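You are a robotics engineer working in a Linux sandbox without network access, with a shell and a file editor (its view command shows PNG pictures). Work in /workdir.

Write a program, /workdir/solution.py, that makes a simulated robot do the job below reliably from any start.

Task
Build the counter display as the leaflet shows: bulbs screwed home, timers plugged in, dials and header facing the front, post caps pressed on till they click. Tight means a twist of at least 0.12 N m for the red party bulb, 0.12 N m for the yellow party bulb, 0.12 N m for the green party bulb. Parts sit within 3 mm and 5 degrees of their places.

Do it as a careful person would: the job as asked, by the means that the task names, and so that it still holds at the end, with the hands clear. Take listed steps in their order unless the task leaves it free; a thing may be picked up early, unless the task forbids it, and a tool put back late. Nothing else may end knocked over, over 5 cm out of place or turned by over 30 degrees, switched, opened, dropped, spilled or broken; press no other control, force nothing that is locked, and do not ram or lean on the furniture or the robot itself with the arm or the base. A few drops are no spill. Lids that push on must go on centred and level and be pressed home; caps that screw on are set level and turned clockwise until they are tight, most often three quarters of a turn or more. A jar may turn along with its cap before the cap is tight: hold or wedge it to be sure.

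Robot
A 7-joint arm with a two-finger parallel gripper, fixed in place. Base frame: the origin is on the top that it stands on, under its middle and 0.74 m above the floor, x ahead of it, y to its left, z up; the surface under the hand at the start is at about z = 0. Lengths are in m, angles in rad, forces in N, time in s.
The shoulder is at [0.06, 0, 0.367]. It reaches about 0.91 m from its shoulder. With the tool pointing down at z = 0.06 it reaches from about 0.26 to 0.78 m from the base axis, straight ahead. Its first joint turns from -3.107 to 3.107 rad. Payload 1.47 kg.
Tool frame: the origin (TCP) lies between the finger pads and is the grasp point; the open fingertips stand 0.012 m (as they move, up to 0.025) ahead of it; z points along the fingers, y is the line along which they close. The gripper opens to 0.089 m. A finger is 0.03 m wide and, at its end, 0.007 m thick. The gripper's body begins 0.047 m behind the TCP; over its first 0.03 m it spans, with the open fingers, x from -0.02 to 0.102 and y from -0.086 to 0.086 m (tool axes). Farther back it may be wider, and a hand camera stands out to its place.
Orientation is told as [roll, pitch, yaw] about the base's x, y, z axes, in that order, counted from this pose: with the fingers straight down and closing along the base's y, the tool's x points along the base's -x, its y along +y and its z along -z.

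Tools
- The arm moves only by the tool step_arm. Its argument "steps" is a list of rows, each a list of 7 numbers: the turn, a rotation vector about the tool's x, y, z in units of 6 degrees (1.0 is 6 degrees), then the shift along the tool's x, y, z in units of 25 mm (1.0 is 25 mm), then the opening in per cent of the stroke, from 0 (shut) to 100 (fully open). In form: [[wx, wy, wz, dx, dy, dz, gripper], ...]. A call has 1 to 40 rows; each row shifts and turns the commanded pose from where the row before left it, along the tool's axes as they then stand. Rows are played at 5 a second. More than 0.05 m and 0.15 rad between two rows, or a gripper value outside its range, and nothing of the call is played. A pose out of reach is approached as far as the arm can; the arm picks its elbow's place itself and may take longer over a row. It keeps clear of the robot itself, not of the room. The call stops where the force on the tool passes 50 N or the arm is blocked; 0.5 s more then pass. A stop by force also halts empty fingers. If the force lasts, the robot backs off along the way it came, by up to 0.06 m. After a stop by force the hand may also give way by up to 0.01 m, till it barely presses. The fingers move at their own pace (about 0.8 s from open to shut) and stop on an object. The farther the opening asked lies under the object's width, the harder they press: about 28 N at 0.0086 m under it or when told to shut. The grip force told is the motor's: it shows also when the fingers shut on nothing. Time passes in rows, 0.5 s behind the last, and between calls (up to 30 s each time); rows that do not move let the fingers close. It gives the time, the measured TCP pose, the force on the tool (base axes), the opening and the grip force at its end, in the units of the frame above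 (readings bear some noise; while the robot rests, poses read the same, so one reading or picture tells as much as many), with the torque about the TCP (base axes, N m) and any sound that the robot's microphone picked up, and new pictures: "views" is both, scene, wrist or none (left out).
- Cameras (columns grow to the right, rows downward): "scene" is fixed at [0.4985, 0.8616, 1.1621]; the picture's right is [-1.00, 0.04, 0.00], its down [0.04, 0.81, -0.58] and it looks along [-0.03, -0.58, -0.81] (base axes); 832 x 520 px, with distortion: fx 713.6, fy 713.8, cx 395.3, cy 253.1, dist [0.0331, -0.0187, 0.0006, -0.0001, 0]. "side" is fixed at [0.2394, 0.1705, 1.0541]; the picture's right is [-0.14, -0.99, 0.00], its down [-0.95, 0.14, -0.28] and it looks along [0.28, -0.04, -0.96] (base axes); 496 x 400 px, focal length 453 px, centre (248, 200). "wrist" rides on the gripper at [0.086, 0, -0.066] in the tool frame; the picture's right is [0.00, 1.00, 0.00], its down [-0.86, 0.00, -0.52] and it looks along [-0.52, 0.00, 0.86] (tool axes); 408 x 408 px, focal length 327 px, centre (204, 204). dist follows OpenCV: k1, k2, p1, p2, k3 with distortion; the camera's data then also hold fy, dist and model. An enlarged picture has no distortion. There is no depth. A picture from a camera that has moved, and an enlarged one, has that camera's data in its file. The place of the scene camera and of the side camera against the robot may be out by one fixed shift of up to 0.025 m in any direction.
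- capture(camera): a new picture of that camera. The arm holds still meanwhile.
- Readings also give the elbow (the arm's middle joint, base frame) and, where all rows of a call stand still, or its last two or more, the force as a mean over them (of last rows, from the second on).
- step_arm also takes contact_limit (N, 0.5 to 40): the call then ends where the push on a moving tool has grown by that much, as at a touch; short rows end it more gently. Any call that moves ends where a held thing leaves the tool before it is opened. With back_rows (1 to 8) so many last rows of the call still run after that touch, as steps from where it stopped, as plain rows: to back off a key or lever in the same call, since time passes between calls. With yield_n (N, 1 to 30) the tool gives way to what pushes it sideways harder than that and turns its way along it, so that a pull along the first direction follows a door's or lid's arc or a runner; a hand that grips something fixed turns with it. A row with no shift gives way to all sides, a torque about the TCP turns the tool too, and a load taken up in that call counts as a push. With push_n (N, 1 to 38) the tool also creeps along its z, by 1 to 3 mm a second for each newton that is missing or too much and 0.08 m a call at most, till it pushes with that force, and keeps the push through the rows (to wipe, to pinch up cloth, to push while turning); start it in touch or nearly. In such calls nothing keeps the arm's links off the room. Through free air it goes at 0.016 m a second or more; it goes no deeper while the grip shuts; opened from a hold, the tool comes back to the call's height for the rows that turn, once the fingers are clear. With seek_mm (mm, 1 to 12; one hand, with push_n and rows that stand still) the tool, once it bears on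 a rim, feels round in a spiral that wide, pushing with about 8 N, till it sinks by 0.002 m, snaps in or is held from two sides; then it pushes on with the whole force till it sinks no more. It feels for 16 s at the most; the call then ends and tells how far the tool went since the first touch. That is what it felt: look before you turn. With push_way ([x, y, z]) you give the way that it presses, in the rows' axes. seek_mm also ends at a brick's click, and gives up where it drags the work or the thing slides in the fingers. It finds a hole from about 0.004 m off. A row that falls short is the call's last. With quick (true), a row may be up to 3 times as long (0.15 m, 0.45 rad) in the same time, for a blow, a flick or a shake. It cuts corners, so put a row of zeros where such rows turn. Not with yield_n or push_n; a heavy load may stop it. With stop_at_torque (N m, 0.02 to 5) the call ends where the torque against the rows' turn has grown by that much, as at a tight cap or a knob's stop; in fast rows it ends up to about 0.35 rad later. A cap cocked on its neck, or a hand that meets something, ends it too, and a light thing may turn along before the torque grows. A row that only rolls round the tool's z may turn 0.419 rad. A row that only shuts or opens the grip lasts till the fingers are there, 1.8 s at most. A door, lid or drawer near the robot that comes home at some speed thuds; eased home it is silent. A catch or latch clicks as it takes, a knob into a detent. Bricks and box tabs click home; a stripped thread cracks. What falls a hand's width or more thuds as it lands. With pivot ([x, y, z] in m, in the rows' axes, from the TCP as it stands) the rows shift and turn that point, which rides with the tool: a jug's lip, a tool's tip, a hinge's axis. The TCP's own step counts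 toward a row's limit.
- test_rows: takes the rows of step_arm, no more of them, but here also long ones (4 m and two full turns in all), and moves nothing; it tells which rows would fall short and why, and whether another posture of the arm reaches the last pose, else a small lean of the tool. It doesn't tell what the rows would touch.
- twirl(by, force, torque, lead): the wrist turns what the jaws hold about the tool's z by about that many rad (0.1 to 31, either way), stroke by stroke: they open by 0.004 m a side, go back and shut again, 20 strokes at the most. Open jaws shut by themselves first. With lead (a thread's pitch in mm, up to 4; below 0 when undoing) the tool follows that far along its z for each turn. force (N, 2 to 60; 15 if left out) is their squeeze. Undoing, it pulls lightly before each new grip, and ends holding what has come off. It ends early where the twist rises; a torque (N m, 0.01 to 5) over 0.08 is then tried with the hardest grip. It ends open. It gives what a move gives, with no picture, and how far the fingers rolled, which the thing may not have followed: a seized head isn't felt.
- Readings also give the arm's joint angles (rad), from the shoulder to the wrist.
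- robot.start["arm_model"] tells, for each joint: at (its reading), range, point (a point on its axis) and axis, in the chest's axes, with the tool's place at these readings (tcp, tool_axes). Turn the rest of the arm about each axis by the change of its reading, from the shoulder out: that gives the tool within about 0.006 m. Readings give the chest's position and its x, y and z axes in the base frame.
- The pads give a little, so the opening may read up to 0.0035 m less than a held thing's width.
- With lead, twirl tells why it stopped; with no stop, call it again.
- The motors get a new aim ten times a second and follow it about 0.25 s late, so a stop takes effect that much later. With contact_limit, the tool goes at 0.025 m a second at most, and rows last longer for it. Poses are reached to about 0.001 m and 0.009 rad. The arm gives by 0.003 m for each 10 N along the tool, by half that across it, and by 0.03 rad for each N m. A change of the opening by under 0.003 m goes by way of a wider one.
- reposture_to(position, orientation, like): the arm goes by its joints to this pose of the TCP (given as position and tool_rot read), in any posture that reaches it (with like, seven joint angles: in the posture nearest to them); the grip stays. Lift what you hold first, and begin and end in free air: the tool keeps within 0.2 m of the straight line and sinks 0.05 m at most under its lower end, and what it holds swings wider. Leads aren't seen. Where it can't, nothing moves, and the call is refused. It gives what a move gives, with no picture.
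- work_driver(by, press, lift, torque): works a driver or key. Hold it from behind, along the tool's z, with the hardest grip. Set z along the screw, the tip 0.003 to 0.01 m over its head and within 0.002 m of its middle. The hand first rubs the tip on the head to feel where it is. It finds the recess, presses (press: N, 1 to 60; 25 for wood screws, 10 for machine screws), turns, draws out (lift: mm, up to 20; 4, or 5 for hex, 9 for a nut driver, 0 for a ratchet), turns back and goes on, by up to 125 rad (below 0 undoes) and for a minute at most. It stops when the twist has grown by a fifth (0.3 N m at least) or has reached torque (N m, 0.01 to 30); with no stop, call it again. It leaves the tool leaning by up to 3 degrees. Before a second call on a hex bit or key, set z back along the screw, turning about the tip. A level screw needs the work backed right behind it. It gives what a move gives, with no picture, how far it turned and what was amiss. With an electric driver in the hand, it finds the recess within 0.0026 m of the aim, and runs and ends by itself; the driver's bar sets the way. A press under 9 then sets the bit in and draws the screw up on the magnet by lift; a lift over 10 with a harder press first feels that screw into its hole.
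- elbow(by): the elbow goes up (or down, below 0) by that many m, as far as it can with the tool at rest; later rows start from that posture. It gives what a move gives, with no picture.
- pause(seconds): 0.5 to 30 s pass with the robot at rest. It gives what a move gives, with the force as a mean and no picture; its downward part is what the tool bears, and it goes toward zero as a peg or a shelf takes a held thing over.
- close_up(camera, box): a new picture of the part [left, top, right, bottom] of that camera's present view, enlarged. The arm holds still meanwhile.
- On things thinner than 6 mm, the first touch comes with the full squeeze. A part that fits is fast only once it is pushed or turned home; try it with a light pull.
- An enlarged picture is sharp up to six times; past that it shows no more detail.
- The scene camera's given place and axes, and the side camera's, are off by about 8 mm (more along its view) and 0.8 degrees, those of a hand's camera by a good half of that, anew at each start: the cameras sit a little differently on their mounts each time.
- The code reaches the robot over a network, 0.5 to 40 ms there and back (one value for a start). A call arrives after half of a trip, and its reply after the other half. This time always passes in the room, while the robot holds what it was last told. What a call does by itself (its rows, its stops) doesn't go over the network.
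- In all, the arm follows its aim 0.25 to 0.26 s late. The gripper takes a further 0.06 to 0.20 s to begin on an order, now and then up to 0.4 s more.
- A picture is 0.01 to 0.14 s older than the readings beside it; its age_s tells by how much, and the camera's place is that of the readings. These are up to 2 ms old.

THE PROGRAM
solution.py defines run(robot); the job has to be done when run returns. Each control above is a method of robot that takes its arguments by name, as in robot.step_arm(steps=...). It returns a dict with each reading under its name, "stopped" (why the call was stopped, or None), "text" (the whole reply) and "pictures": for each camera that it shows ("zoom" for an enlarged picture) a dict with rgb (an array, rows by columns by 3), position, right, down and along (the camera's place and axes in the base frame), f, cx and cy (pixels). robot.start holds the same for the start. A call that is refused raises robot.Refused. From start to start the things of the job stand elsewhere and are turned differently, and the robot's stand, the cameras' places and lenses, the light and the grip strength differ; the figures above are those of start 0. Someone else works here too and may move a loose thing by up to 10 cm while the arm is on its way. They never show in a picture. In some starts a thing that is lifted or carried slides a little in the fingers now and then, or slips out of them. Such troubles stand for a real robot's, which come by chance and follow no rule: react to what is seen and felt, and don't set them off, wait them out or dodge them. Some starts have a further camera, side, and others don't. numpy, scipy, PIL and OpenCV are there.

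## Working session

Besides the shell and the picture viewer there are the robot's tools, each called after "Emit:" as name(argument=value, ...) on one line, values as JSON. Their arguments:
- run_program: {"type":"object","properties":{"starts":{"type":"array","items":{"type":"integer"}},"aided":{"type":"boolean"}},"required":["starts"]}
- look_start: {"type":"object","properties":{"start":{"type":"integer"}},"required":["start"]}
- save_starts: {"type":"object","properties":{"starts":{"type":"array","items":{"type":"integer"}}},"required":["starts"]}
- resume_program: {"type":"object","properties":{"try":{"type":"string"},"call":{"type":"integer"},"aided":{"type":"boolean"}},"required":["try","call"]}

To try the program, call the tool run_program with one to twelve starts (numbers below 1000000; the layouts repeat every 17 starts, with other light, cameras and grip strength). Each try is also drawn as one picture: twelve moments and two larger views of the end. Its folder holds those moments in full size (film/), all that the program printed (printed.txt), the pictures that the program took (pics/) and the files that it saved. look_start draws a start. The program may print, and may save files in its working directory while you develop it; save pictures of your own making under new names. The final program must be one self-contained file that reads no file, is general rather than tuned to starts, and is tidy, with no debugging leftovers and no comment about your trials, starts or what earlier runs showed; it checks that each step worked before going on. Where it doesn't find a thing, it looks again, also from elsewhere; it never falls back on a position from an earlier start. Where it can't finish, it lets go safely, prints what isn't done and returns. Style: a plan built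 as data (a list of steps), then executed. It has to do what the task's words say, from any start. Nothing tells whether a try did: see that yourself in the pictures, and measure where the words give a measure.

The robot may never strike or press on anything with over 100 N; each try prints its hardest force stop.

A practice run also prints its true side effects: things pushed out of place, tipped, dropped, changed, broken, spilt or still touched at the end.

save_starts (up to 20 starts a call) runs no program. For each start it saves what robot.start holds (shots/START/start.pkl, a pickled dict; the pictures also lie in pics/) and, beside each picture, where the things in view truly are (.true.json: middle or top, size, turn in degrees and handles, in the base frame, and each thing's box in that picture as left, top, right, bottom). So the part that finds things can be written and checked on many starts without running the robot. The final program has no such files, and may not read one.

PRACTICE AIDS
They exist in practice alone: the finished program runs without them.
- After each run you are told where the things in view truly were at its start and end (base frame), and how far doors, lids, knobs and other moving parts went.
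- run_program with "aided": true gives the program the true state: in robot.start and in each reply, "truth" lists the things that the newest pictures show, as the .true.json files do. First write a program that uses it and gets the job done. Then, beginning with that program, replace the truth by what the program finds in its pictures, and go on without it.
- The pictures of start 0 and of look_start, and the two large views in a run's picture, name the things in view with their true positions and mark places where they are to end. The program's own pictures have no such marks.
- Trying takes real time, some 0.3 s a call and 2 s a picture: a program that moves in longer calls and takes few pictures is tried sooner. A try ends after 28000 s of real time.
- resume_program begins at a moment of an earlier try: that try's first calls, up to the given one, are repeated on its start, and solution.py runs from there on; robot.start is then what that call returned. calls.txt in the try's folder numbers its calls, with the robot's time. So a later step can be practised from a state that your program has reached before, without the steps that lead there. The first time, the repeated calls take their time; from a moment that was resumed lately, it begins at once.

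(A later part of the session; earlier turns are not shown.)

```bash
cd /workdir && cat dev/src/00_head.py dev/src/10_kin.py dev/src/20_arm.py
```

```text
"""Builds the counter display: bulbs, timers, tickets, posts, header and caps.

The kit frame has its origin on the table under the plinth's middle, x to the right as seen from the front,
y to the back and z up.  Poses are 4 x 4 matrices; lengths are in m, angles in rad, forces in N.
"""
import itertools
from dataclasses import dataclass, field

import cv2
import numpy as np
from numpy.linalg import inv, norm
from scipy.ndimage import gaussian_filter1d, map_coordinates
from scipy.spatial.transform import Rotation

DEG = np.pi / 180
X, Y, Z = np.eye(3)


class Trouble(Exception):
    """A step did not work out; it may be tried again."""


class Lost(Trouble):
    """The part has left the fingers."""


# ---------------------------------------------------------------- poses

def pose(shift=(0, 0, 0), turn=(0, 0, 0)):
    T = np.eye(4)
    T[:3, :3] = Rotation.from_rotvec(turn).as_matrix()
    T[:3, 3] = shift
    return T


def spin(axis, angle):
    return pose(turn=np.multiply(axis, angle))


def turn_of(T):
    return Rotation.from_matrix(T[..., :3, :3]).as_rotvec()


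def apply(T, points):
    return np.asarray(points) @ T[:3, :3].T + T[:3, 3]


def unit(v):
    return v / np.maximum(norm(v, axis=-1, keepdims=True), 1e-12)


def raised(T, height):
    return pose(height * Z) @ T


def between(A, B, share):
    T = A @ pose(turn=share * turn_of(inv(A) @ B))
    T[:3, 3] = A[:3, 3] + share * (B[:3, 3] - A[:3, 3])
    return T


def apart(A, B):
    """Distance and angle between two poses."""
    return norm(A[:3, 3] - B[:3, 3]), norm(turn_of(inv(A) @ B))


def tilt_of(T):
    return np.arccos(np.clip(T[..., 2, 2], -1, 1))


def azimuth(v):
    return np.arctan2(v[1], v[0])


def wrap(angle):
    return (angle + np.pi) % (2 * np.pi) - np.pi


DOWN = spin(Y, np.pi)


def hand_pose(at, side, lean=0.0):
    """Fingers down at a point, the camera towards the azimuth `side`.

    A positive lean turns the hand about its closing line so that the camera rises.
    """
    return pose(at, (side + np.pi) * Z) @ DOWN @ spin(Y, lean)


# ---------------------------------------------------------------- the robot's body and what it must keep clear of

STROKE = 0.089
CAMERA_IN_TOOL = pose((0.0863, 0, -0.0668)) @ spin(Y, -31.12 * DEG) @ spin(Z, np.pi / 2)


def tip_reach(gap):
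    """How far the fingertips stand ahead of the tool's origin at this opening."""
    return np.sqrt(0.055 ** 2 - (gap / 2 - 0.009) ** 2) - 0.030


def grid(xs, ys, zs, radius):
    return [(*centre, radius) for centre in itertools.product(xs, ys, zs)]


def finger_balls(gap):
    tip, half = tip_reach(gap), gap / 2
    return np.array(
        grid((-0.012, -0.004, 0.004, 0.012), (-half - 0.004, half + 0.004), tip - np.arange(0.004, 0.04, 0.007), 0.004)
        + grid((-0.007, 0.007), (-half - 0.011, half + 0.011), (tip - 0.046,), 0.009)
        + grid((-0.004, 0.004), (-half - 0.024, half + 0.024), (tip - 0.061,), 0.011)
        + grid((0,), (-0.052 - half / 2, 0.052 + half / 2), (-0.066,), 0.013))


PALM_BALLS = np.array(
    grid((0,), (-0.033, -0.011, 0.011, 0.033), (-0.068,), 0.023)
    + grid((0,), (-0.025, 0, 0.025), (-0.095, -0.122), 0.033)
    + grid((-0.040,), (-0.008, 0.008), (-0.085, -0.105), 0.019)
    + [(0.093, 0, -0.079, 0.022), (0.072, 0, -0.102, 0.010), (0.056, 0, -0.114, 0.010),
       (0, 0, -0.160, 0.045), (0, 0, -0.200, 0.047), (0, 0, -0.247, 0.055)])


def hand_balls(gap):
    """The hand as balls (x, y, z, radius) in the tool frame."""
    return np.vstack([finger_balls(gap), PALM_BALLS])


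def finger_blocks(gap):
    """The fingers as they hide things from the hand camera."""
    tip = tip_reach(gap)
    return [block((0, side * (gap / 2 + out), tip - back), half) for side in (-1, 1) for out, back, half in (
        (0.004, 0.020, (0.0165, 0.0045, 0.021)), (0.012, 0.040, (0.012, 0.009, 0.017)),
        (0.030, 0.070, (0.018, 0.026, 0.020)))]


def block(centre, half, rounding=0.0):
    """A box with rounded edges; `half` does not include the rounding."""
    return pose(centre), np.array(half, float), rounding


def moved(T, blocks):
    return [(T @ B, half, rounding) for B, half, rounding in blocks]


def clearance(centres, radii, blocks):
    """The least gap between balls (..., n, 3) and blocks."""
    least = np.full(centres.shape[:-2], 1.0)
    for B, half, rounding in blocks:
        out = np.abs((centres - B[:3, 3]) @ B[:3, :3]) - half
        gaps = norm(np.maximum(out, 0), axis=-1) + np.minimum(out.max(-1), 0) - rounding - radii
        least = np.minimum(least, gaps.min(-1))
    return least


def carried(poses, balls):
    return np.einsum('nij,kj->nki', poses[:, :3, :3], balls[:, :3]) + poses[:, None, :3, 3]


STAND = [block((0, 0.047, 0.085), (0.14, 0.173, 0.015)), block((-0.11, 0.175, 0.7), (0, 0, 0.6), 0.04),
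         block((0.06, 0, 0.23), (0, 0, 0.13), 0.06)]


class Chain:
    """Kinematics of the arm, for many postures at a time."""

    def __init__(self, start):
        model, chest = start['arm_model'], np.array(start['chest position'])
        self.at = np.array(model['at'])
        self.low, self.high = np.array(model['range']).T
        self.points = np.array(model['point']) + chest
        self.axes = unit(np.array(model['axis']))
        self.tool = np.eye(4)
        self.tool[:3, :3] = Rotation.from_matrix(np.array(model['tool_axes']).T).as_matrix()
        self.tool[:3, 3] = np.array(model['tcp']) + chest
        self.shoulder = self.points[1]

    def forward(self, q):
        """Tool poses, and a point on each joint's axis with its direction."""
        T = np.tile(np.eye(4), (len(q), 1, 1))
        points, axes = np.zeros((2, len(q), 7, 3))
        for i, (point, axis) in enumerate(zip(self.points, self.axes)):
            points[:, i] = T[:, :3, :3] @ point + T[:, :3, 3]
            axes[:, i] = T[:, :3, :3] @ axis
            K, angle = np.cross(np.eye(3), axis), (q[:, i] - self.at[i])[:, None, None]
            T[:, :3, :3] = T[:, :3, :3] @ (np.eye(3) + np.sin(angle) * K + (1 - np.cos(angle)) * (K @ K))
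            T[:, :3, 3] = points[:, i] - T[:, :3, :3] @ point
        return T @ self.tool, points, axes

    def solve(self, goals, q=None):
        """Postures for the goal poses with the elbow up, or else near the given ones; and which were reached.

        The elbow may be folded a little past its end: in a straight move the arm makes up for that by swinging it out.
        """
        fresh = q is None
        if fresh:
            q = np.tile((0, 0, 0, 2.0, 0, 1.1, 0), (len(goals), 1))
            wrists = goals[:, :3, 3] - 0.27 * goals[:, :3, 2] - self.shoulder
            q[:, 0] = np.arctan2(wrists[:, 1], wrists[:, 0])
            across = self.forward(q)[0][:, :3, :3].transpose(0, 2, 1) @ goals[:, :3, 0, None]
            q[:, 6] = np.arctan2(across[:, 1, 0], across[:, 0, 0])
        q = np.array(q, float)
        for step in range(30):
            easing = fresh and step < 15
            T, points, axes = self.forward(q)
            turn = Rotation.from_matrix(goals[:, :3, :3] @ T[:, :3, :3].transpose(0, 2, 1)).as_rotvec()
            error = np.hstack([goals[:, :3, 3] - T[:, :3, 3], 0.3 * turn])
            reached = norm(error, axis=1) < 1e-4
            if reached.all() and not easing:
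                break
            J = np.concatenate([np.cross(axes, T[:, None, :3, 3] - points), 0.3 * axes], axis=2).transpose(0, 2, 1)
            wish = -easing * q * (0, 0, 0.3, 0, 0.1, 0, 0)
            rest = np.linalg.solve(J @ J.transpose(0, 2, 1) + 1e-4 * np.eye(6), error[..., None] - J @ wish[..., None])
            change = wish + (J.transpose(0, 2, 1) @ rest)[..., 0]
            q += change / np.maximum(np.abs(change).max(1, keepdims=True) / 0.4, 1)
            q[:, :6] = np.clip(q[:, :6], self.low[:6], self.high[:6] + (0, 0, 0, 0.06, 0, 0))
            if easing:
                q[:, 6] = wrap(q[:, 6])
        return q, reached & (np.abs(q[:, 6]) < self.high[6]) & (np.abs(q[:, 4]) < 1.9)

    def body(self, q, balls):
        """Centres and radii of the balls that stand for the forearm and for what the tool carries."""
        T, points, axes = self.forward(q)
        forearm = points[:, 5, None] - axes[:, 4, None] * np.arange(0, 0.31, 0.06)[:, None]
        centres = np.concatenate([forearm, points[:, 3, None], carried(T, balls)], axis=1)
        return centres, np.r_[np.full(7, 0.06), balls[:, 3]]

    def awkwardness(self, q):
        """Grows near the joints' ends, with the elbow or forearm turned out and with the arm stretched straight."""
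        wrist = self.forward(q)[1][:, 5]
        span = norm(self.points[3] - self.shoulder) + norm(self.points[5] - self.points[3])
        stretch = np.maximum(norm(wrist - self.shoulder, axis=1) - span + 0.03, 0) / 0.03
        folded = np.maximum(q[:, 3] - self.high[3] + 0.2, 0) / 0.2
        rolled = np.maximum(np.abs(q[:, 6]) - 0.8 * self.high[6], 0) / (0.2 * self.high[6])
        return 2 * stretch ** 2 + folded ** 2 + 2 * rolled ** 2 + 0.2 * q[:, 2] ** 2 + 0.1 * q[:, 4] ** 2


# ---------------------------------------------------------------- moving the arm

NO_LOAD = np.zeros((0, 4))


class Arm:
    """Drives the robot and keeps its latest readings."""

    def __init__(self, robot):
        self.robot = robot
        self.chain = Chain(robot.start)
        self.opening = STROKE
        self.load = NO_LOAD
        self.width = 0.0
        self.clicked = False
        self.note(robot.start)

    def note(self, reply):
        self.tool = pose(reply['position'], Rotation.from_euler('xyz', reply['tool_rot']).as_rotvec()) @ DOWN
        self.q = np.array(reply['joint angles'])
        self.gap = reply['finger_gap']
        self.force = np.array(reply.get('mean force', reply['force']))
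        self.twist = reply['ft_torque'][2]
        self.stopped = reply['stopped']
        self.clicked |= any(sound in str(reply.get('heard')) for sound in ('snap', 'click'))
        if self.gap < 0.55 * self.width:
            raise Lost('the part has left the fingers')

    def balls(self):
        return np.vstack([hand_balls(max(self.gap, self.opening)), self.load])

    def rows(self, goals, pace=0.04, turn=0.13):
        """Rows that lead from the present pose through the goals, with at most `pace` and `turn` a row."""
        rows, here = [], self.tool
        for goal in goals:
            distance, angle = apart(here, goal)
            count, start = max(1, int(np.ceil(max(distance / pace, angle / turn)))), here
            for i in range(count):
                there = between(start, goal, (i + 1) / count)
                step, here = inv(here) @ there, there
                rows.append([*(turn_of(step) / (6 * DEG)).tolist(), *(step[:3, 3] / 0.025).tolist(), self.per_cent()])
        return rows

    def per_cent(self):
        return float(np.clip(100 * self.opening / STROKE, 0, 100))

    def still(self, count=1):
        return [[0, 0, 0, 0, 0, 0, self.per_cent()]] * count

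    def roll(self, angle, pace):
        """Rows that turn the hand about its own axis."""
        count = int(np.ceil(abs(angle) / pace))
        return [[0, 0, angle / count / (6 * DEG), 0, 0, 0, self.per_cent()]] * count

    def play(self, rows, **options):
        """Plays rows; True if they ran to their end."""
        for first in range(0, len(rows), 40):
            self.note(self.robot.step_arm(steps=rows[first:first + 40], **options))
            if self.stopped:
                return False
        return True

    def move(self, *goals, pace=0.04, turn=0.13, **options):
        return self.play(self.rows(goals, pace, turn), **options)

    def glide(self, *goals, pace=0.03):
        """A move through free air."""
        if not self.move(*goals, pace=pace):
            raise Trouble(f'the arm was stopped on its way: {self.stopped}')

    def can_move(self, *goals):
        return 'would fall short' not in self.robot.test_rows(steps=self.rows(goals, 0.1, 0.5))

    def can_reach(self, goal):
        text = self.robot.test_rows(steps=self.rows([goal], 4, 4))['text']
        return 'every row is in reach' in text or 'another posture of the arm reaches' in text

    def set_opening(self, opening):
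        self.opening, self.width = opening, 0.0
        self.play(self.still())

    def picture(self, box=None):
        """A picture of the hand camera.  Its place also gives the tool's pose, more exactly than the readings do."""
        if box is None:
            picture = self.robot.capture(camera='wrist')['pictures']['wrist']
        else:
            picture = self.robot.close_up(camera='wrist', box=box)['pictures']['zoom']
        self.tool = camera_pose(picture) @ inv(CAMERA_IN_TOOL)
        return picture

    def reposture(self, q):
        goal = self.chain.forward(q[None])[0][0]
        orientation = Rotation.from_matrix((goal @ DOWN)[:3, :3]).as_euler('xyz')
        try:
            self.note(self.robot.reposture_to(position=goal[:3, 3].tolist(), orientation=orientation.tolist(),
                                              like=q.tolist()))
        except self.robot.Refused as refusal:
            raise Trouble(f'the arm cannot go there: {refusal}') from None
        if self.stopped:
            raise Trouble(f'the arm was stopped on its way: {self.stopped}')


def camera_pose(picture):
    axes = np.array([picture['right'], picture['down'], picture['along']]).T
    return pose(picture['position'], Rotation.from_matrix(axes).as_rotvec())
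```

```bash
cd /workdir && cat dev/src/30_vision.py dev/src/40_kit.py
```

```text
# ---------------------------------------------------------------- fitting shapes to pictures

BRIGHT = np.ones(3) / 3


class View:
    """A picture, its camera, and the blocks that may stand between the camera and what it looks at."""

    def __init__(self, picture, mount=np.eye(4), balance=1.0):
        self.rgb = (picture['rgb'] * balance).astype(np.float32)
        self.size = np.array(self.rgb.shape[1::-1])
        self.given = camera_pose(picture)
        self.pose = self.given @ mount
        self.focal = np.array([picture['f'], picture.get('fy', picture['f'])])
        self.centre = np.array([picture['cx'], picture['cy']]) - 0.5
        self.bend = np.array(picture.get('dist', (0.0, 0.0)))[:2]
        self.screens = []

    def pixels(self, points):
        """Where points given in the camera's frame show."""
        flat = points[..., :2] / np.maximum(points[..., 2:], 1e-3)
        r2 = np.minimum((flat * flat).sum(-1, keepdims=True), 1)
        return self.centre + self.focal * flat * (1 + self.bend[0] * r2 + self.bend[1] * r2 * r2)

    def project(self, points):
        return self.pixels(apply(inv(self.pose), points))

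    def ray(self, pixel):
        flat = (np.asarray(pixel) - self.centre) / self.focal
        r2 = flat @ flat
        return self.pose[:3, :3] @ unit(np.r_[flat / (1 + self.bend[0] * r2 + self.bend[1] * r2 * r2), 1])

    def on_level(self, pixel, height):
        eye, ray = self.pose[:3, 3], self.ray(pixel)
        return eye + ray * (height - eye[2]) / min(ray[2], -1e-3)

    def inside(self, pixels, border=1):
        return ((pixels >= border) & (pixels <= self.size - 1 - border)).all(-1)

    def colours(self, pixels):
        flat = pixels.reshape(len(pixels), -1, 2).astype(np.float32)
        found = cv2.remap(self.rgb, flat, None, cv2.INTER_LINEAR, borderMode=cv2.BORDER_REPLICATE)
        return found.reshape(*pixels.shape[:-1], 3)

    def look_up(self, image, points):
        """Values of a one-channel image at points of the base frame; 0 outside the picture."""
        pixels = self.project(points)
        column, row = np.moveaxis(np.clip(np.rint(pixels), 0, self.size - 1).astype(int), -1, 0)
        return image[row, column] * self.inside(pixels)

    def sees(self, points):
        return self.inside(self.project(points), 3) & ~screened(self.pose[:3, 3], points, self.screens)

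    def box_around(self, points, border=6):
        """A box for close_up that holds the points."""
        pixels = self.project(points)
        low, high = pixels.min(0) - border, pixels.max(0) + border
        half = np.minimum(self.size * max(((high - low) / self.size).max(), 1 / 6), self.size) / 2
        middle = np.clip((low + high) / 2, half, self.size - half)
        return np.rint(np.r_[middle - half, middle + half]).astype(int).tolist()


def screened(eye, points, blocks):
    """Which of the points are hidden from the eye by a block."""
    hidden = np.zeros(len(points), bool)
    for B, half, rounding in blocks:
        origin, ways = apply(inv(B), eye), (points - eye) @ B[:3, :3]
        ways = np.where(np.abs(ways) < 1e-9, 1e-9, ways)
        near, far = np.sort([(-half - rounding - origin) / ways, (half + rounding - origin) / ways], axis=0)
        hidden |= np.maximum(near.max(1), 0) < np.minimum(far.min(1), 1 - 0.002 / norm(ways, axis=1))
    return hidden


# An edge is a row of 13 numbers: a point, the edge's direction there, a direction that leads out of the shape, the
# mix of red, green and blue that is stronger inside than outside, and 1 if that mix may just as well be weaker.
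NO_EDGES = np.zeros((0, 13))


def edges(points, along, outward, mix, either=0):
    count = len(points)
    return np.hstack([np.broadcast_to(part, (count, width))
                      for part, width in ((points, 3), (along, 3), (outward, 3), (mix, 3), (either, 1))])


def line(a, b, outward, mix, count, trim=0.12, either=0):
    a, b = np.array(a, float), np.array(b, float)
    return edges(a + np.linspace(trim, 1 - trim, count)[:, None] * (b - a), unit(b - a), outward, mix, either)


def ring(centre, radius, mix, count, normal=Z, either=0):
    first = unit(np.cross(normal, X if abs(normal[0]) < 0.9 else Y))
    angles = np.arange(count)[:, None] * 2 * np.pi / count
    outward = np.cos(angles) * first + np.sin(angles) * np.cross(normal, first)
    return edges(np.add(centre, radius * outward), np.cross(normal, outward), outward, mix, either)


def frame(centre, half_x, half_y, mix, count, trim=0.15):
    """The four sides of a level rectangle."""
    return np.vstack([line(np.add(centre, out - along), np.add(centre, out + along), unit(out), mix, count, trim)
                      for out, along in ((half_x * X, half_y * Y), (-half_x * X, half_y * Y),
                                         (half_y * Y, half_x * X), (-half_y * Y, half_x * X))])


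def skyline(rim, eye):
    """Those edges of a top face whose side wall is turned away from the eye."""
    return rim[((rim[:, :3] - eye) * rim[:, 6:9]).sum(1) > -0.01]


def near_side(rim, eye):
    return rim[(unit(eye - rim[:, :3]) * rim[:, 6:9]).sum(1) > 0.1]


def ball_outline(centre, radius, eye, mix, count):
    way, distance = unit(eye - centre), norm(eye - centre)
    return ring(centre + way * radius ** 2 / distance, radius * np.sqrt(1 - (radius / distance) ** 2), mix, count, way)


def cone_outline(foot, head, eye, mix, count, either=0):
    """The two flanks of a cone round the z axis, given by its height and radius at either end."""
    (z0, r0), (z1, r1) = foot, head
    slope = (r1 - r0) / (z1 - z0)
    share = (r0 + slope * (eye[2] - z0)) / max(norm(eye[:2]), 1e-6)
    if abs(share) >= 1:
        return NO_EDGES
    sides = [apply(spin(Z, azimuth(eye) + way * np.arccos(share)), X) for way in (-1, 1)]
    return np.vstack([line(r0 * side + z0 * Z, r1 * side + z1 * Z, side - slope * Z, mix, count, either=either)
                      for side in sides])


def shifted(shape, by):
    return shape + np.r_[by, np.zeros(10)]


def box_outline(centre, half, eye, mix, spacing, rounding=0.0, either=0):
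    """The silhouette of a box; `half` includes the rounding."""
    found, axes, half = [NO_EDGES], np.eye(3), np.array(half, float)
    for i, j, k in ((0, 1, 2), (1, 2, 0), (2, 0, 1)):
        for a, b in itertools.product((-1, 1), repeat=2):
            corner = np.add(centre, a * (half[j] - rounding) * axes[j] + b * (half[k] - rounding) * axes[k])
            way = eye - corner
            if (a * way[j] > rounding) != (b * way[k] > rounding):
                outward = unit(np.cross(axes[i], way))
                outward *= np.sign(outward @ (a * axes[j] + b * axes[k]))
                middle, reach = corner + rounding * outward, (half[i] - rounding) * axes[i]
                count = int(np.clip(2 * half[i] / spacing, 2, 24))
                found.append(line(middle - reach, middle + reach, outward, mix, count, max(0.3 / count, 0.04), either))
    return np.vstack(found)


def edge_pixels(view, shape, T):
    """Pixels of the edges of a shape that stands at T in the camera's frame, and their outward normals."""
    at = view.pixels(apply(T, shape[:, :3]))
    along = view.pixels(apply(T, shape[:, :3] + 1e-4 * shape[:, 3:6])) - at
    outward = view.pixels(apply(T, shape[:, :3] + 1e-4 * shape[:, 6:9])) - at
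    normals = unit(along[:, ::-1] * (1, -1))
    return at, normals * np.sign((normals * outward).sum(1))[:, None]


def contrasts(view, shape, at, normals, reach):
    """How strong an edge of the right kind is at each offset along the normals."""
    step = max(0.5, reach / 16)
    count = int(np.ceil(reach / step)) + 4
    offsets = np.arange(-count, count + 1) * step
    spots = at[:, None, None] + offsets[:, None, None] * normals[:, None, None] \
        + np.array([-1.2, 0, 1.2])[:, None] * (normals[:, ::-1] * (1, -1))[:, None, None]
    colours = view.colours(spots).mean(2)
    slope = -gaussian_filter1d(np.einsum('nkc,nc->nk', colours, shape[:, 9:12]), 1.6, axis=1, order=1) / step
    slope = np.where(shape[:, 12:] > 0, np.abs(slope), slope) * view.inside(spots[:, :, 1])
    level = 12 + colours.mean((1, 2))[:, None]
    return offsets[3:-3], (slope * max(1, step) / level)[:, 3:-3]


def best_shift(view, shape, at, normals, reach, steps=14):
    """The shift of the whole outline, in pixels, that lays it best on the picture's edges, and how well."""
    step = max(1.0, reach / steps)
    span = np.arange(-reach, reach + step / 2, step)
    shifts = np.stack(np.meshgrid(span, span), -1).reshape(-1, 2)
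    spots, across = at[:, None] + shifts, (1.0 + step / 2) * normals[:, None]
    inner, outer = view.colours(spots - across), view.colours(spots + across)
    step_down = np.einsum('nkc,nc->nk', inner - outer, shape[:, 9:12]) / (12 + (inner + outer).mean(-1) / 2)
    step_down = np.where(shape[:, 12:] > 0, np.abs(step_down), step_down) * view.inside(spots)
    scores = np.clip(step_down, -0.1, 0.25).mean(0)
    return shifts[scores.argmax()], scores.max()


def match_edges(view, outline, T, reach, slide=0.0):
    """Visible edge points of a shape at T in the camera's frame, their matches in the picture, and which are good."""
    shape = outline(inv(T)[:3, 3])
    shape = shape[view.sees(apply(view.pose @ T, shape[:, :3]))]
    if len(shape) < 4:
        return np.zeros((0, 3)), np.zeros((0, 2)), np.zeros((0, 2)), np.zeros(0, bool)
    at, normals = edge_pixels(view, shape, T)
    scale = view.focal[0] / np.median(apply(T, shape[:, :3])[:, 2])
    if slide:
        at = at + best_shift(view, shape, at, normals, slide * scale)[0]
    offsets, strength = contrasts(view, shape, at, normals, max(1.5, reach * scale))
    peaks = (strength[:, 1:-1] >= strength[:, :-2]) & (strength[:, 1:-1] >= strength[:, 2:])
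    best = (strength[:, 1:-1] * peaks * (1 - 0.5 * (offsets[1:-1] / offsets[-1]) ** 2)).argmax(1)
    rows = np.arange(len(best))
    before, top, after = (strength[rows, best + i] for i in range(3))
    fraction = np.clip(0.5 * (before - after) / np.minimum(before - 2 * top + after, -1e-9), -0.5, 0.5)
    offset = offsets[best + 1] + fraction * (offsets[1] - offsets[0])
    return shape[:, :3], at + offset[:, None] * normals, normals, peaks[rows, best] & (top > 0.015)


@dataclass
class Fit:
    values: np.ndarray
    spread: np.ndarray
    support: float
    count: int

    @property
    def merit(self):
        return self.count * self.support


def fit(terms, spread, reaches, slide=0.0):
    """Parameters, starting from zero with the given spread, that lay outlines on pictures.

    A term is a view, an outline, and a function from the parameters to the shape's pose in that camera's frame.
    """
    spread = np.array(spread, float)
    values, tweak = np.zeros(len(spread)), np.eye(len(spread)) * 1e-6
    for turn, reach in enumerate(reaches):
        matches = [match_edges(view, outline, place(values), reach, slide if turn == 0 else 0)
                   for view, outline, place in terms]
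        good = np.concatenate([match[3] for match in matches])
        metres = np.concatenate([apply(place(values), match[0])[:, 2] / view.focal[0]
                                 for (view, _, place), match in zip(terms, matches)])
        noise = np.hypot(0.3, 6e-5 / metres)

        def misses(trial):
            return np.concatenate([((view.pixels(apply(place(trial), points)) - found) * normals).sum(1)
                                   for (view, _, place), (points, found, normals, _) in zip(terms, matches)])

        miss = misses(values)
        slopes = np.array([misses(values + change) - miss for change in tweak]).T * 1e6
        step = np.zeros(len(spread))
        for softness in ((8, 3, 1, 1) if turn == 0 and slide else (2, 1, 1, 1)):
            weights = good / noise ** 2 / (1 + ((miss + slopes @ step) / softness / (noise + 0.2 * reach / metres)) ** 2)
            normal = (slopes.T * weights) @ slopes + np.diag(spread ** -2)
            step = -np.linalg.solve(normal, (slopes.T * weights) @ miss + values / spread ** 2)
        values = values + step
    close = good & (np.abs(miss + slopes @ step) < 3 * noise)
    return Fit(values, np.sqrt(np.diag(inv(normal))), close.mean() if len(close) else 0.0, int(close.sum()))


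def nudge(values):
    return pose(values[:3], values[3:6])


def fit_pose(views, outline, guess, shift, turn, reaches, slide=0.0, pivot=None):
    """The pose near the guess that fits the views; `shift` and `turn` are its spreads in the pivot's frame."""
    pivot = guess if pivot is None else pivot
    rest = inv(pivot) @ guess
    terms = [(view, outline, lambda values, seen=inv(view.pose) @ pivot: seen @ nudge(values) @ rest) for view in views]
    result = fit(terms, np.r_[np.broadcast_to(shift, 3), np.broadcast_to(turn, 3)], reaches, slide)
    return pivot @ nudge(result.values) @ rest, result


def ramp(values, low, high):
    return np.clip((values - low) / (high - low), 0, 1)


# ---------------------------------------------------------------- the plinth and the kit board, in the kit frame

BOARD_TOP, PLINTH_TOP = 0.009, 0.035
LAMPS = [np.array((x, 0.005, 0.0635)) for x in (-0.072, 0, 0.072)]
OUTLETS = [np.array((x, -0.022, 0.057)) for x in (-0.148, 0.148)]
SLOTS = [np.array((x, -0.066, 0.0442)) for x in (-0.072, 0, 0.072)]
SLEEVES = [np.array((x, 0.066, 0.070)) for x in (-0.12, 0.12)]


def standing(top, half_x, half_y, foot=0.0):
    return block((top[0], top[1], (top[2] + foot) / 2), (half_x, half_y, (top[2] - foot) / 2))


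FITTINGS = ([standing(top, 0.013, 0.013) for top in LAMPS] + [standing(top, 0.03, 0.03) for top in OUTLETS]
            + [standing(top, 0.0286, 0.0051) for top in SLOTS] + [standing(top, 0.0123, 0.0123) for top in SLEEVES])
PLINTH = FITTINGS + [standing((0, 0, PLINTH_TOP), 0.18, 0.085)]
BOARD = ([standing((0, 0.07, BOARD_TOP), 0.43, 0.165)]
         + [standing((0.245, y, 0.031), 0.013, 0.013) for y in (-0.02, 0.07, 0.16)]
         + [standing((0.36, y + dy, 0.031), 0.024, 0.004) for y in (0.015, 0.145) for dy in (-0.03, 0.03)]
         + [standing((-0.325, y, 0.031), 0.013, 0.013) for y in (0.03, 0.13)]
         + [standing((-0.245, y, 0.017), 0.015, 0.005) for y in (0.045, 0.115, 0.185)]
         + [standing((-0.395, y, 0.029), 0.006, 0.015) for y in (0.02, 0.16)])
# The leaflet, the wall, and room for whatever lies on the bench beyond the board's ends.
BACKDROP = [(pose((0, 0.335, 0.125), -32 * DEG * X), np.array((0.215, 0.012, 0.17)), 0.0),
            block((0, 0.66, 0.5), (2, 0.2, 0.6)), standing((0.67, 0.07, 0.06), 0.2, 0.2),
            standing((-0.68, 0.07, 0.08), 0.2, 0.2)]

PLINTH_RIMS = np.vstack(
    [frame(top, 0.03, 0.03, BRIGHT, 8) for top in OUTLETS]
    + [frame(top, 0.0286, 0.0051, BRIGHT, 5, 0.25) for top in SLOTS]
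    + [frame(top, 0.0123, 0.0123, BRIGHT, 5, 0.25) for top in SLEEVES]
    + [ring(top, 0.015, BRIGHT, 24) for top in LAMPS]
    + [ring((*top[:2], 0.040), 0.022, BRIGHT, 20) for top in LAMPS]
    + [frame((0, 0, PLINTH_TOP - 0.0005), 0.18, 0.085, -BRIGHT, 10, 0.05)])
PLINTH_HOLES = np.vstack([ring(top, 0.00745, -BRIGHT, 16) for top in LAMPS]
                         + [ring(top + x * X, 0.0029, -BRIGHT, 10) for top in OUTLETS for x in (-0.0095, 0.0095)])


def plinth_outline(eye):
    shape = np.vstack([skyline(PLINTH_RIMS, eye), PLINTH_HOLES])
    return shape[~screened(eye, shape[:, :3] + 0.001 * Z, FITTINGS)]


WHITE_SPOTS = np.array([top + (x, y, 0) for top in OUTLETS for x in (-0.02, 0.02) for y in (-0.02, 0, 0.02)]
                       + [top + (x, 0, -0.008) for top in LAMPS for x in (-0.01, 0.01)]
                       + [top - 0.012 * Z for top in SLEEVES for _ in range(2)])
BLUE_SPOTS = np.array([(x, y, PLINTH_TOP) for x, y in itertools.chain(
    itertools.product((-0.09, -0.045, 0, 0.045, 0.09), (-0.042, 0.05, 0.074)),
    itertools.product((-0.166, 0.166), (-0.072, 0.04, 0.072)))])
BOARD_SPOTS = np.array([(x, y, 0.02) for x, y in itertools.chain(
    itertools.product((-0.15, -0.075, 0, 0.075, 0.15), (-0.11, 0.11)),
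    itertools.product((-0.205, 0.205), (-0.06, 0, 0.06)))])


def plinth_guesses(view, count=4):
    """The likeliest poses of the kit, judged by the plinth's blue top and white fittings."""
    rgb = cv2.GaussianBlur(view.rgb, (0, 0), max(1.0, 0.003 * view.focal[0] / view.pose[2, 3]))
    blue = ramp((rgb[..., 2] - rgb[..., :2].max(-1)) / (rgb[..., 2] + 10), 0.06, 0.2)
    light = np.log(rgb.min(-1) + 5)
    white = ramp(light, *np.percentile(light, (35, 97)))
    span = np.arange(-0.9, 0.9, 0.008)
    places = np.stack(np.meshgrid(span, span, [0.0]), -1).reshape(-1, 3)
    around = np.array([(x, y, PLINTH_TOP) for x in (-0.05, 0, 0.05) for y in (-0.05, 0, 0.05)])
    blueness = view.look_up(blue, places[:, None] + around).mean(1)
    places = places[np.argsort(-blueness)[:min(1500, max(1, (blueness > 0.25).sum()))]]
    angles, scores = np.arange(0, 360, 4) * DEG, []
    for angle in angles:
        def mean(image, spots):
            return view.look_up(image, places[:, None] + apply(spin(Z, angle), spots)).mean(1)
        scores.append(mean(blue - 0.5 * white, BLUE_SPOTS) + mean(white - blue, WHITE_SPOTS) - mean(blue, BOARD_SPOTS))
    scores, guesses = np.array(scores), []
    for _ in range(count):
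        i, j = np.unravel_index(scores.argmax(), scores.shape)
        guesses.append(pose(places[j], angles[i] * Z))
        scores[np.ix_(np.abs(wrap(angles - angles[i])) < 0.3, norm(places - places[j], axis=1) < 0.04)] = -9
    return guesses


def find_plinth(view):
    """The kit's pose as one view shows it, or None."""
    fits = [fit_pose([view], plinth_outline, guess, (0.02, 0.02, 0.01), (0.01, 0.01, 0.1),
                     (0.007, 0.005, 0.003, 0.002, 0.001), slide=0.012) for guess in plinth_guesses(view)]
    found, result = max(fits, key=lambda pair: pair[1].count)
    if result.support < 0.35 or result.count < 80:
        return None
    level = view.on_level(view.project(apply(found, 0.05 * Z)), 0.05)
    return pose((*level[:2], 0), azimuth(found[:, 0]) * Z)


def calibrate(views, kit, mount, kit_spread, mount_spread, slide):
    """Refines the kit's pose and a camera's mount together, from pictures of the plinth."""
    terms = [(view, plinth_outline, lambda values, given=view.given:
              inv(given @ mount @ nudge(values[6:])) @ kit @ nudge(values)) for view in views]
    result = fit(terms, np.r_[kit_spread, mount_spread], (0.004, 0.003, 0.002, 0.001, 0.0006, 0.0006), slide)
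    return kit @ nudge(result.values), mount @ nudge(result.values[6:]), result


def white_balance(view, kit):
    """Gains that turn the outlets' tops a neutral white."""
    spots = apply(kit, WHITE_SPOTS[:12])
    white = np.median(view.colours(view.project(spots[view.sees(spots)])), axis=0)
    return white.mean() / white
```

```bash
cd /workdir && cat dev/src/50_parts.py dev/src/60_cell.py
```

```text
# ---------------------------------------------------------------- the parts; each has its origin in the middle of its foot

@dataclass(frozen=True)
class Colour:
    """A hue with its tolerance, in degrees, and a mix of channels that sets it off from grey and from wood."""
    hue: float
    leeway: float
    mix: tuple

    def paint(self, rgb):
        hue, saturation, value = np.moveaxis(cv2.cvtColor(rgb, cv2.COLOR_RGB2HSV), -1, 0)
        miss = np.abs((hue - self.hue + 180) % 360 - 180)
        return ramp(miss, self.leeway, self.leeway / 2) * ramp(saturation, 0.3, 0.5) * ramp(value, 12, 25)


RED, ORANGE = Colour(357, 14, (1, -1.4, 0.4)), Colour(18, 11, (1, -1.4, 0.4))
YELLOW, GREEN = Colour(48, 12, (-0.3, 1, -0.7)), Colour(138, 40, (-1.3, 1.5, -0.2))
BLUE = Colour(205, 16, (-1, 0, 1))


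@dataclass
class Grip:
    """The tool's pose in the part's frame, the width between the pads, and the opening to come with.

    With a roll the hand comes that much aslant, and the part falls in line with the pads once it is lifted.
    """
    tool: np.ndarray
    width: float
    opening: float
    cost: float
    roll: float = 0.0

    def on(self, T):
        return T @ self.tool @ spin(X, self.roll)


def turns(count):
    return [spin(Z, 2 * np.pi * i / count) for i in range(count)]


def both_ways(*degrees):
    return np.unique(np.outer((-DEG, DEG), degrees))


def pinches(at, sides, width, opening, leans, depths, cost=0.0, rolls=(0,), axes=np.eye(4)):
    """Grips with the camera to one of the `sides` and the fingertips one of the `depths` past a point."""
    return [Grip(pose(at) @ axes @ hand_pose((0, 0, 0), side, lean) @ pose((depth - tip_reach(width)) * Z),
                 width, opening, cost + 0.5 * rank + 12 * abs(roll), roll)
            for side in sides for lean in leans for rank, depth in enumerate(depths) for roll in rolls]


class Kind:
    """What the parts of one kind share.

    anchor: the middle of its bulk.
    blocks, balls: the part as an obstacle and as a load.
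    alike: the turns that leave it the same; lookalike: those that leave only its silhouette the same.
    tumbles: the turns, in degrees, that bring it into its ways of lying, grouped by how far these are from upright.
    play: how far it may rise, tilt about its own x and y, and turn, where it stands.
    wobble: how far it may tilt and turn in its seat if it is not home.
    rolls: how far it may have rolled from one pad towards the other.
    probe: how far it goes into its seat with hardly any force.
    depth, push: how far the hand takes it in, and with what force; sunk: how far it is in when it is home.
    reversible: it will do back to front; steady: the groups of tumbles in which it may be laid down.
    top, press: where and how hard the fingertips press it home.
    """
    alike = lookalike = turns(1)
    wobble = (0.04, 0.04, 0.03)
    corners = rolls = (0,)
    probe = 0.007
    blur = 0.008
    push, press = 5, 12
    clicks = reversible = False
    steady = ()

    def __init__(self, colour=None):
        self.colour = colour
        self.rests = [(stage, self.resting(turn)) for stage, group in enumerate(self.tumbles) for turn in group]

    @property
    def sunk(self):
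        return self.depth

    def resting(self, turn):
        """Its pose, turned like this, on a level surface and with its anchor over the origin."""
        T = pose(turn=np.multiply(turn, DEG)) @ pose(-self.anchor)
        return raised(T, max(np.abs(B[2, :3]) @ half + rounding - B[2, 3] for B, half, rounding in moved(T, self.blocks)))

    def marks(self, rgb, scale):
        """A picture that peaks where such a part shows; `scale` is in pixels a metre."""
        return cv2.GaussianBlur(self.colour.paint(rgb), (0, 0), self.blur * scale)

    def faces_right(self, view, T):
        return True

    def entering(self, corner, inset, height):
        """Its pose as it comes to its seat, in the frame of the seat's mouth."""
        return pose(height * Z)


class Card(Kind):
    """A flat part that goes into its seat with one lower corner first.  The hand camera sees it edge on."""
    wobble = (0.003, 0.08, 0.01)
    corners = (-1, 1)
    tumbles = [[(0, 0, 0)], [(90, 0, 0), (-90, 0, 0)]]

    def entering(self, corner, inset, height, slope=1.0):
        tip = corner * self.HALF * X
        return pose(tip + (-corner * inset, 0, height), corner * slope * self.SLOPE * Y) @ pose(-tip)


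class Bulb(Kind):
    anchor, RADIUS = 0.0563 * Z, 0.0222
    blocks = [block(anchor, (0, 0, 0), RADIUS), block((0, 0, 0.02), (0, 0, 0.013), 0.007)]
    balls = np.array([(*anchor, RADIUS), (0, 0, 0.007, 0.007), (0, 0, 0.024, 0.01)])
    alike = turns(12)
    tumbles = [[(0, 0, 0)], [(73, 0, 0)]]
    play = (0.001, 0.04, 0.04, 1e-6)
    rolls = both_ways(0, 4, 8, 12)
    depth, sunk = 0.0115, 0.0202
    steady = (1,)
    grips = (pinches(anchor, [0], 0.045, 0.060, np.arange(-45, 16, 15) * DEG, (0.020, 0.014, 0.009))
             + pinches(anchor, np.arange(12) * 30 * DEG, 0.045, 0.056, both_ways(0, 20), (0.012,), 3, axes=spin(X, -73 * DEG)))

    def outline(self, eye):
        stem = np.vstack([cone_outline((0.004, 0.0069), (0.021, 0.0069), eye, BRIGHT, 8, either=1),
                          cone_outline((0.023, 0.0083), (0.029, 0.0103), eye, BRIGHT, 5, either=1),
                          near_side(ring(0.0035 * Z, 0.0065, BRIGHT, 24, either=1), eye),
                          near_side(ring(0.023 * Z, 0.008, BRIGHT, 24), eye)])
        aside = norm(np.cross(unit(stem[:, :3] - eye), self.anchor - eye), axis=1)
        return np.vstack([ball_outline(self.anchor, self.RADIUS, eye, self.colour.mix, 48),
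                          stem[aside > self.RADIUS + 0.001]])


class Timer(Kind):
    anchor, top, DIAL, FACE = 0.035 * Z, 0.0555 * Z, np.array((0, -0.018, 0.0555)), 0.0512
    HALF = np.array((0.0259, 0.0439, 0.0163))
    blocks = [block(anchor, HALF - 0.005, 0.005), block(DIAL - 0.004 * Z, (0.018, 0.018, 0), 0.004),
              block(0.011 * Z, (0.0095, 0, 0.0085), 0.0025)]
    balls = np.array(grid((-0.009, 0.009), (-0.027, -0.009, 0.009, 0.027), (0.037,), 0.018)
                     + grid((-0.0095, 0.0095), (0,), (0.003, 0.011), 0.003))
    tumbles = [[(0, 0, 0), (23, 0, 0), (-23, 0, 0)], [(90, 0, 0), (-90, 0, 0)], [(0, 49, 0), (0, -49, 0)],
               [(0, 90, 0), (0, -90, 0), (180, 0, 0)]]
    play = (0.003, 0.2, 0.2, 0.2)
    blur = 0.014
    depth, push, press = 0.019, 20, 38
    clicks, steady = True, (0, 1, 3)
    grips = (sum((pinches((0, y, 0.035), both_ways(90), 0.052, 0.066, np.arange(-135, 136, 15) * DEG, (0.011, 0.005, 0),
                          20 * abs(y)) for y in (0, -0.012, 0.012, -0.024, 0.024)), [])
             + pinches(anchor, both_ways(90), 0.052, 0.076, both_ways(0, 15, 30), (0.008, 0), rolls=both_ways(12, 24))
             + pinches((0, 0.024, 0.035), (0, np.pi), 0.0326, 0.050, both_ways(30, 45, 60, 75, 90), (0.004, -0.002),
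                       axes=spin(X, -np.pi / 2)))

    def marks(self, rgb, scale):
        white = ramp(rgb.min(-1) / np.median(rgb.max(-1)), 1.0, 1.35)
        return cv2.GaussianBlur(white, (0, 0), self.blur * scale)

    def outline(self, eye):
        rim = ring(self.DIAL, 0.022, -BRIGHT, 40)
        details = [skyline(rim, eye) if eye[2] > self.DIAL[2] else near_side(rim, eye)]
        if eye[2] > self.DIAL[2]:
            details += [near_side(ring((*self.DIAL[:2], self.FACE), 0.022, -BRIGHT, 40), eye)]
            details += [ring((x, 0.023, self.FACE), 0.0025, -BRIGHT, 8) for x in (-0.0096, 0.0096)]
        details += [shifted(cone_outline((0.002, 0.0023), (0.018, 0.0023), eye - at, BRIGHT, 5, either=1), at)
                    for at in (-0.0095 * X, 0.0095 * X)]
        details = np.vstack(details)
        return np.vstack([box_outline(self.anchor, self.HALF, eye, BRIGHT, 0.007, 0.006, either=1),
                          details[~screened(eye, details[:, :3], [block(self.anchor, self.HALF - 0.001)])]])


class Ticket(Card):
    HALF, SLOPE, HOOK = 0.025, 14 * DEG, 0.004
    anchor, top = 0.018 * Z, 0.036 * Z
    blocks = [block(anchor, (HALF, 0.0015, 0.018))]
    balls = np.array(grid(np.linspace(-0.022, 0.022, 7), (0,), (0.003, 0.018, 0.033), 0.003))
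    blur = 0.014
    lookalike = turns(2)
    play = (1e-4, 0.04, 1e-4, 0.04)
    depth = 0.0092
    reversible = True
    grips = (pinches(0.027 * Z, (0, np.pi), 0.003, 0.014, both_ways(0, 12, 24, 32), (0.010, 0.006, 0.003))
             + pinches(0.027 * Z, both_ways(90), 0.050, 0.060, both_ways(0, 10, 20, 30), (0.010, 0.006, 0.003), 0.5))

    def outline(self, eye):
        return box_outline(self.anchor, (self.HALF, 0.0015, 0.018), eye, self.colour.mix, 0.003)


class Post(Kind):
    LENGTH = 0.177
    anchor, top = LENGTH / 2 * Z, LENGTH * Z
    blocks = [block(anchor, (0.008, 0.008, LENGTH / 2))]
    balls = np.array(grid((0,), (0,), np.linspace(0.009, LENGTH - 0.009, 12), 0.01))
    lookalike = turns(4)
    tumbles = [[(0, 0, 0)], [(90, 0, 0), (-90, 0, 0), (0, 90, 0), (0, -90, 0)]]
    play = (1e-4, 0.006, 0.006, 0.03)
    probe, depth = 0.018, 0.035
    grips = (pinches(top - 0.015 * Z, np.arange(4) * 90 * DEG, 0.016, 0.036, both_ways(0, 12, 24), (0.022,))
             + pinches(top - 0.03 * Z, np.arange(4) * 90 * DEG, 0.016, 0.036, both_ways(45, 60), (-0.002, -0.006), 1))

    def marks(self, rgb, scale):
        return np.zeros(rgb.shape[:2], np.float32)

    def outline(self, eye):
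        top = self.top
        shape = [box_outline(self.anchor, (0.008, 0.008, self.LENGTH / 2), eye, BRIGHT, 0.006, either=1),
                 line(top - 0.008 * (X + Y), top - 0.008 * (X - Y), -X, BRIGHT, 6, either=1),
                 line(top - 0.004 * Y, top + 0.004 * Y, X, BRIGHT, 6)]
        for side in (-Y, Y):
            shape += [line(top + 0.008 * (side - X), top + 0.008 * (side + X), side, BRIGHT, 6, either=1),
                      line(top + 0.005 * side, top + 0.005 * side + 0.008 * X, -side, BRIGHT, 4, 0.2)]
            if eye[0] > 0.02:
                lip = 0.008 * X + 0.002 * side
                shape.append(line(lip + 0.04 * Z, lip + 0.165 * Z, side, -BRIGHT, 12))
        return np.vstack(shape)


class Header(Card):
    HALF, HEIGHT, SLOPE, HOOK = 0.119, 0.130, 5 * DEG, 0.007
    anchor, top = HEIGHT / 2 * Z, HEIGHT * Z
    blocks = [block(anchor, (HALF, 0.0015, HEIGHT / 2))]
    balls = np.array(grid(np.linspace(-0.114, 0.114, 13), (0,), np.linspace(0.005, 0.125, 6), 0.005))
    lookalike = [spin(X, lean * DEG) @ turn for turn in turns(2) for lean in (0, -3, 3)]
    blur = 0.04
    play = (1e-4, 0.03, 1e-4, 0.02)
    depth, push = 0.142, 8
    grips = sum((pinches((x, 0, 0.122), (0, np.pi), 0.003, 0.026, both_ways(0, 15, 30, 42), (0.0245,), 50 * abs(x),
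                         both_ways(0, 3, 6, 9)) for x in (0, -0.015, 0.015)), [])

    def outline(self, eye):
        printed = eye[1] < -0.02
        sides = box_outline(self.anchor, (self.HALF, 0.0015, self.HEIGHT / 2), eye,
                            self.colour.mix if printed else BRIGHT, 0.008, either=not printed)
        top = [line((-self.HALF, y, self.HEIGHT), (self.HALF, y, self.HEIGHT), np.sign(y) * Y, BRIGHT, 20, 0.02, 1)
               for y in (-0.0015, 0.0015)]
        return np.vstack([sides[sides[:, 2] < self.HEIGHT - 0.001], *top])

    def faces_right(self, view, T):
        """Whether the face in view is blue just where the printed one should be."""
        side = apply(inv(T), view.pose[:3, 3])[1]
        spots = apply(T, self.balls[self.balls[:, 2] > 0.04, :3])
        spots = spots[view.sees(spots)]
        if abs(side) < 0.04 or len(spots) < 10:
            return True
        return (view.look_up(self.colour.paint(view.rgb), spots).mean() > 0.25) == (side < 0)


class Cap(Kind):
    anchor, top = 0.009 * Z, 0.018 * Z
    blocks = [block(anchor, (0.0115, 0.0115, 0.009))]
    balls = np.array(grid((-0.004, 0.004), (-0.004, 0.004), (0.009,), 0.009))
    alike = turns(4)
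    tumbles = [[(0, 0, 0)], [(90, 0, 0)], [(180, 0, 0)]]
    play = (1e-4, 1e-4, 1e-4, 0.2)
    depth, push, press = 0.009, 12, 20
    clicks, steady = True, (0, 1, 2)
    grips = pinches(anchor, [0], 0.023, 0.040, np.arange(-135, 136, 15) * DEG, (0.005, 0.001, -0.003, -0.007))

    def outline(self, eye):
        mouth = frame((0, 0, 0), 0.0083, 0.0083, -BRIGHT, 5) if eye[2] < -0.02 else NO_EDGES
        return np.vstack([box_outline(self.anchor, (0.0113, 0.0113, 0.0092), eye, self.colour.mix, 0.0025, 0.0012),
                          mouth])


@dataclass(eq=False)
class Part:
    """A part, where it was last believed to be in the base frame, and whether it is known to be there."""
    kind: Kind
    pose: np.ndarray
    seen: bool = True
    fitted: bool = False

    @property
    def place(self):
        return apply(self.pose, self.kind.anchor)


# ---------------------------------------------------------------- finding postures and ways between them

@dataclass
class Exit:
    """Straight moves that lead from a pose into the open, and the posture there."""
    path: list
    q: np.ndarray
    length: float


class Cell:
    """The arm among the things around it."""

    def __init__(self, arm):
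        self.arm, self.chain = arm, arm.chain
        self.kit = self.board = None
        self.parts = []
        self.held = self.hold = None

    def carry(self, part, hold):
        """Notes which part is in the hand, if any, and its pose in the tool frame."""
        self.held, self.hold = part, hold
        self.arm.load = NO_LOAD if part is None else np.c_[apply(hold, part.kind.balls[:, :3]), part.kind.balls[:, 3]]

    def blocks(self, *without):
        found = STAND + [block((0, 0, -0.1), (2, 2, 0.1))]
        if self.kit is not None:
            found += moved(self.kit, PLINTH) + moved(self.board, BOARD + BACKDROP)
        for part in self.parts:
            if part.seen and part is not self.held and part not in without:
                found += moved(part.pose, part.kind.blocks)
        return found

    def level(self, point):
        """The height of the surface under a point."""
        for (B, half, _) in moved(self.kit, PLINTH[-1:]) + moved(self.board, BOARD[:1]):
            if (np.abs(apply(inv(B), point)) < half)[:2].all():
                return B[2, 3] + half[2]
        return 0.0

    def free_spots(self, part, count=3):
        """Places on the board, some way apart, with the most room round them."""
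        spots = apply(self.board, np.array(grid(np.arange(-0.36, 0.37, 0.02), np.arange(-0.04, 0.19, 0.02), [0.02], 0))[:, :3])
        gaps = clearance(spots[:, None], 0, [(B, half, rounding) for B, half, rounding in self.blocks(part)
                                             if B[2, 3] > BOARD_TOP])
        found = []
        for _ in range(count):
            found.append(spots[gaps.argmax()] * (1, 1, 0) + BOARD_TOP * Z)
            gaps[norm(spots - found[-1], axis=1) < 0.1] = -1
        return found

    def move_kit(self, kit):
        """Notes the plinth's new pose; what is fitted to it goes along."""
        for part in self.parts:
            if part.fitted:
                part.pose = kit @ inv(self.kit) @ part.pose
        self.kit = kit

    def rate(self, paths, balls, blocks, margin=0.0):
        """What each short path of tool poses (n, m, 4, 4) costs; infinite if it is out of reach or not free."""
        costs, gaps = np.full(len(paths), np.inf), np.ones(len(paths))
        free = np.flatnonzero(tilt_of(paths[:, 0] @ DOWN) < 65 * DEG)
        for i in range(paths.shape[1]):
            gaps[free] = np.minimum(gaps[free], room(paths[free, i], balls, blocks))
            free = free[gaps[free] > margin]
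        if len(free):
            q, reached, cost = None, True, 0
            for i in range(paths.shape[1]):
                q, there = self.chain.solve(paths[free, i], q)
                reached &= there & (clearance(*self.chain.body(q, NO_LOAD), blocks) > 0.01)
                cost = np.maximum(cost, self.chain.awkwardness(q))
            cost += 0.03 * np.abs(q - self.arm.q).sum(1) + 2 * ramp(gaps[free], margin + 0.008, margin) ** 2
            costs[free] = np.where(reached, cost, np.inf)
        return costs

    def open_to(self, opening):
        """Sets the opening of the empty hand, first drawing it back if the fingers would meet something."""
        arm = self.arm
        if abs(opening - arm.opening) > 0.001:
            balls = np.vstack([finger_balls(gap) for gap in np.linspace(arm.gap, opening, 5)])
            for _ in range(3):
                if room(arm.tool[None], balls, self.blocks())[0] < 0.005:
                    arm.glide(arm.tool @ pose(-0.025 * Z))
            arm.set_opening(opening)

    def exits(self, T, q, balls, blocks):
        """Ways up from a pose, and from there in or out, that end in a posture fit to sweep the joints from."""
        outward = unit((T[:3, 3] - self.chain.shoulder) * (1, 1, 0))
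        least = min(room(T[None], balls, blocks)[0] - 0.002, 0.008)
        found = []
        for first in (Z, -T[:3, 2]):
            for up, out in itertools.product((0, 0.05, 0.1, 0.17, 0.25), (0, 0.06, -0.06, 0.14, -0.14, -0.28)):
                above = pose(up * first) @ T
                path = [above] * bool(up) + [pose(out * outward) @ above] * bool(out)
                gaps = room(along([T] + path), balls, blocks)
                if gaps.min() > least and gaps[-1] > 0.03:
                    found.append(Exit(path, q, up + abs(out)))
        if not found:
            return []
        corners = np.array([(way.path or [T])[0] for way in found])
        stops, turned = self.chain.solve(corners, np.tile(q, (len(found), 1)))
        stops, reached = self.chain.solve(np.array([(way.path or [T])[-1] for way in found]), stops)
        easy = turned & reached & (stops[:, 3] < self.chain.high[3] - 0.06)
        return [Exit(way.path, stop, way.length) for way, stop, ok in zip(found, stops, easy) if ok]

    def is_free(self, a, b, balls, blocks):
        """Whether a sweep of the joints keeps its distance, which at its ends may be less."""
        centres, radii = self.chain.body(sweep(a, b), balls)
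        gaps = clearance(centres, radii, blocks)
        ends = [gaps[end] + 0.15 * norm(centres - centres[end], axis=2).max(1) for end in (0, -1)]
        return min(gaps[0], gaps[-1]) > 0.004 and (gaps >= np.minimum(np.minimum(*ends) - 0.002, 0.025)).all()

    def legs(self, a, b):
        """Splits a sweep of the joints until the tool keeps near the straight line in each piece."""
        places = self.chain.forward(sweep(a, b))[0][:, :3, 3]
        stray = norm(places - np.linspace(places[0], places[-1], len(places)), axis=1).max()
        if stray < 0.16 and places[:, 2].min() > min(places[0, 2], places[-1, 2]) - 0.03:
            return [b]
        return self.legs(a, (a + b) / 2) + self.legs((a + b) / 2, b)

    def travel(self, goal):
        """Brings the tool to a pose: straight into the open, a sweep of the joints, and straight in again."""
        arm, balls, blocks = self.arm, self.arm.balls(), self.blocks()
        q, reached = self.chain.solve(goal[None])
        entries = self.exits(goal, q[0], balls, blocks) if reached[0] else []
        for attempt in range(3 * bool(entries)):
            pairs = sorted(itertools.product(self.exits(arm.tool, arm.q, balls, blocks), entries),
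                           key=lambda pair: sum(way.length + 0.1 * bool(way.path) for way in pair))
            out, entry = next(((out, entry) for out, entry in pairs[:40] + pairs[40::len(pairs) // 100 + 1]
                               if self.is_free(out.q, entry.q, balls, blocks)), (None, None))
            if out is None:
                if attempt:
                    break
                arm.move(raised(arm.tool @ pose(-0.04 * Z), 0.02), pace=0.005, contact_limit=8)
                continue
            if out.path:
                arm.glide(*out.path)
                if not self.is_free(arm.q, entry.q, balls, blocks):
                    continue
            for leg in self.legs(arm.q, entry.q):
                arm.reposture(leg)
            if entry.path:
                arm.glide(*entry.path[-2::-1], goal)
            return
        raise Trouble('there is no free way')


def room(poses, balls, blocks):
    return clearance(carried(poses, balls), balls[:, 3], blocks)


def along(corners):
    """Poses at short intervals on straight moves that keep the tool's orientation."""
    places = [np.linspace(a[:3, 3], b[:3, 3], int(apart(a, b)[0] / 0.012) + 2) for a, b in zip(corners, corners[1:])]
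    places = np.vstack([corners[0][:3, 3]] + places)
    poses = np.tile(corners[0], (len(places), 1, 1))
    poses[:, :3, 3] = places
    return poses


def sweep(a, b):
    return np.linspace(a, b, int(np.abs(b - a).max() / 0.04) + 6)
```

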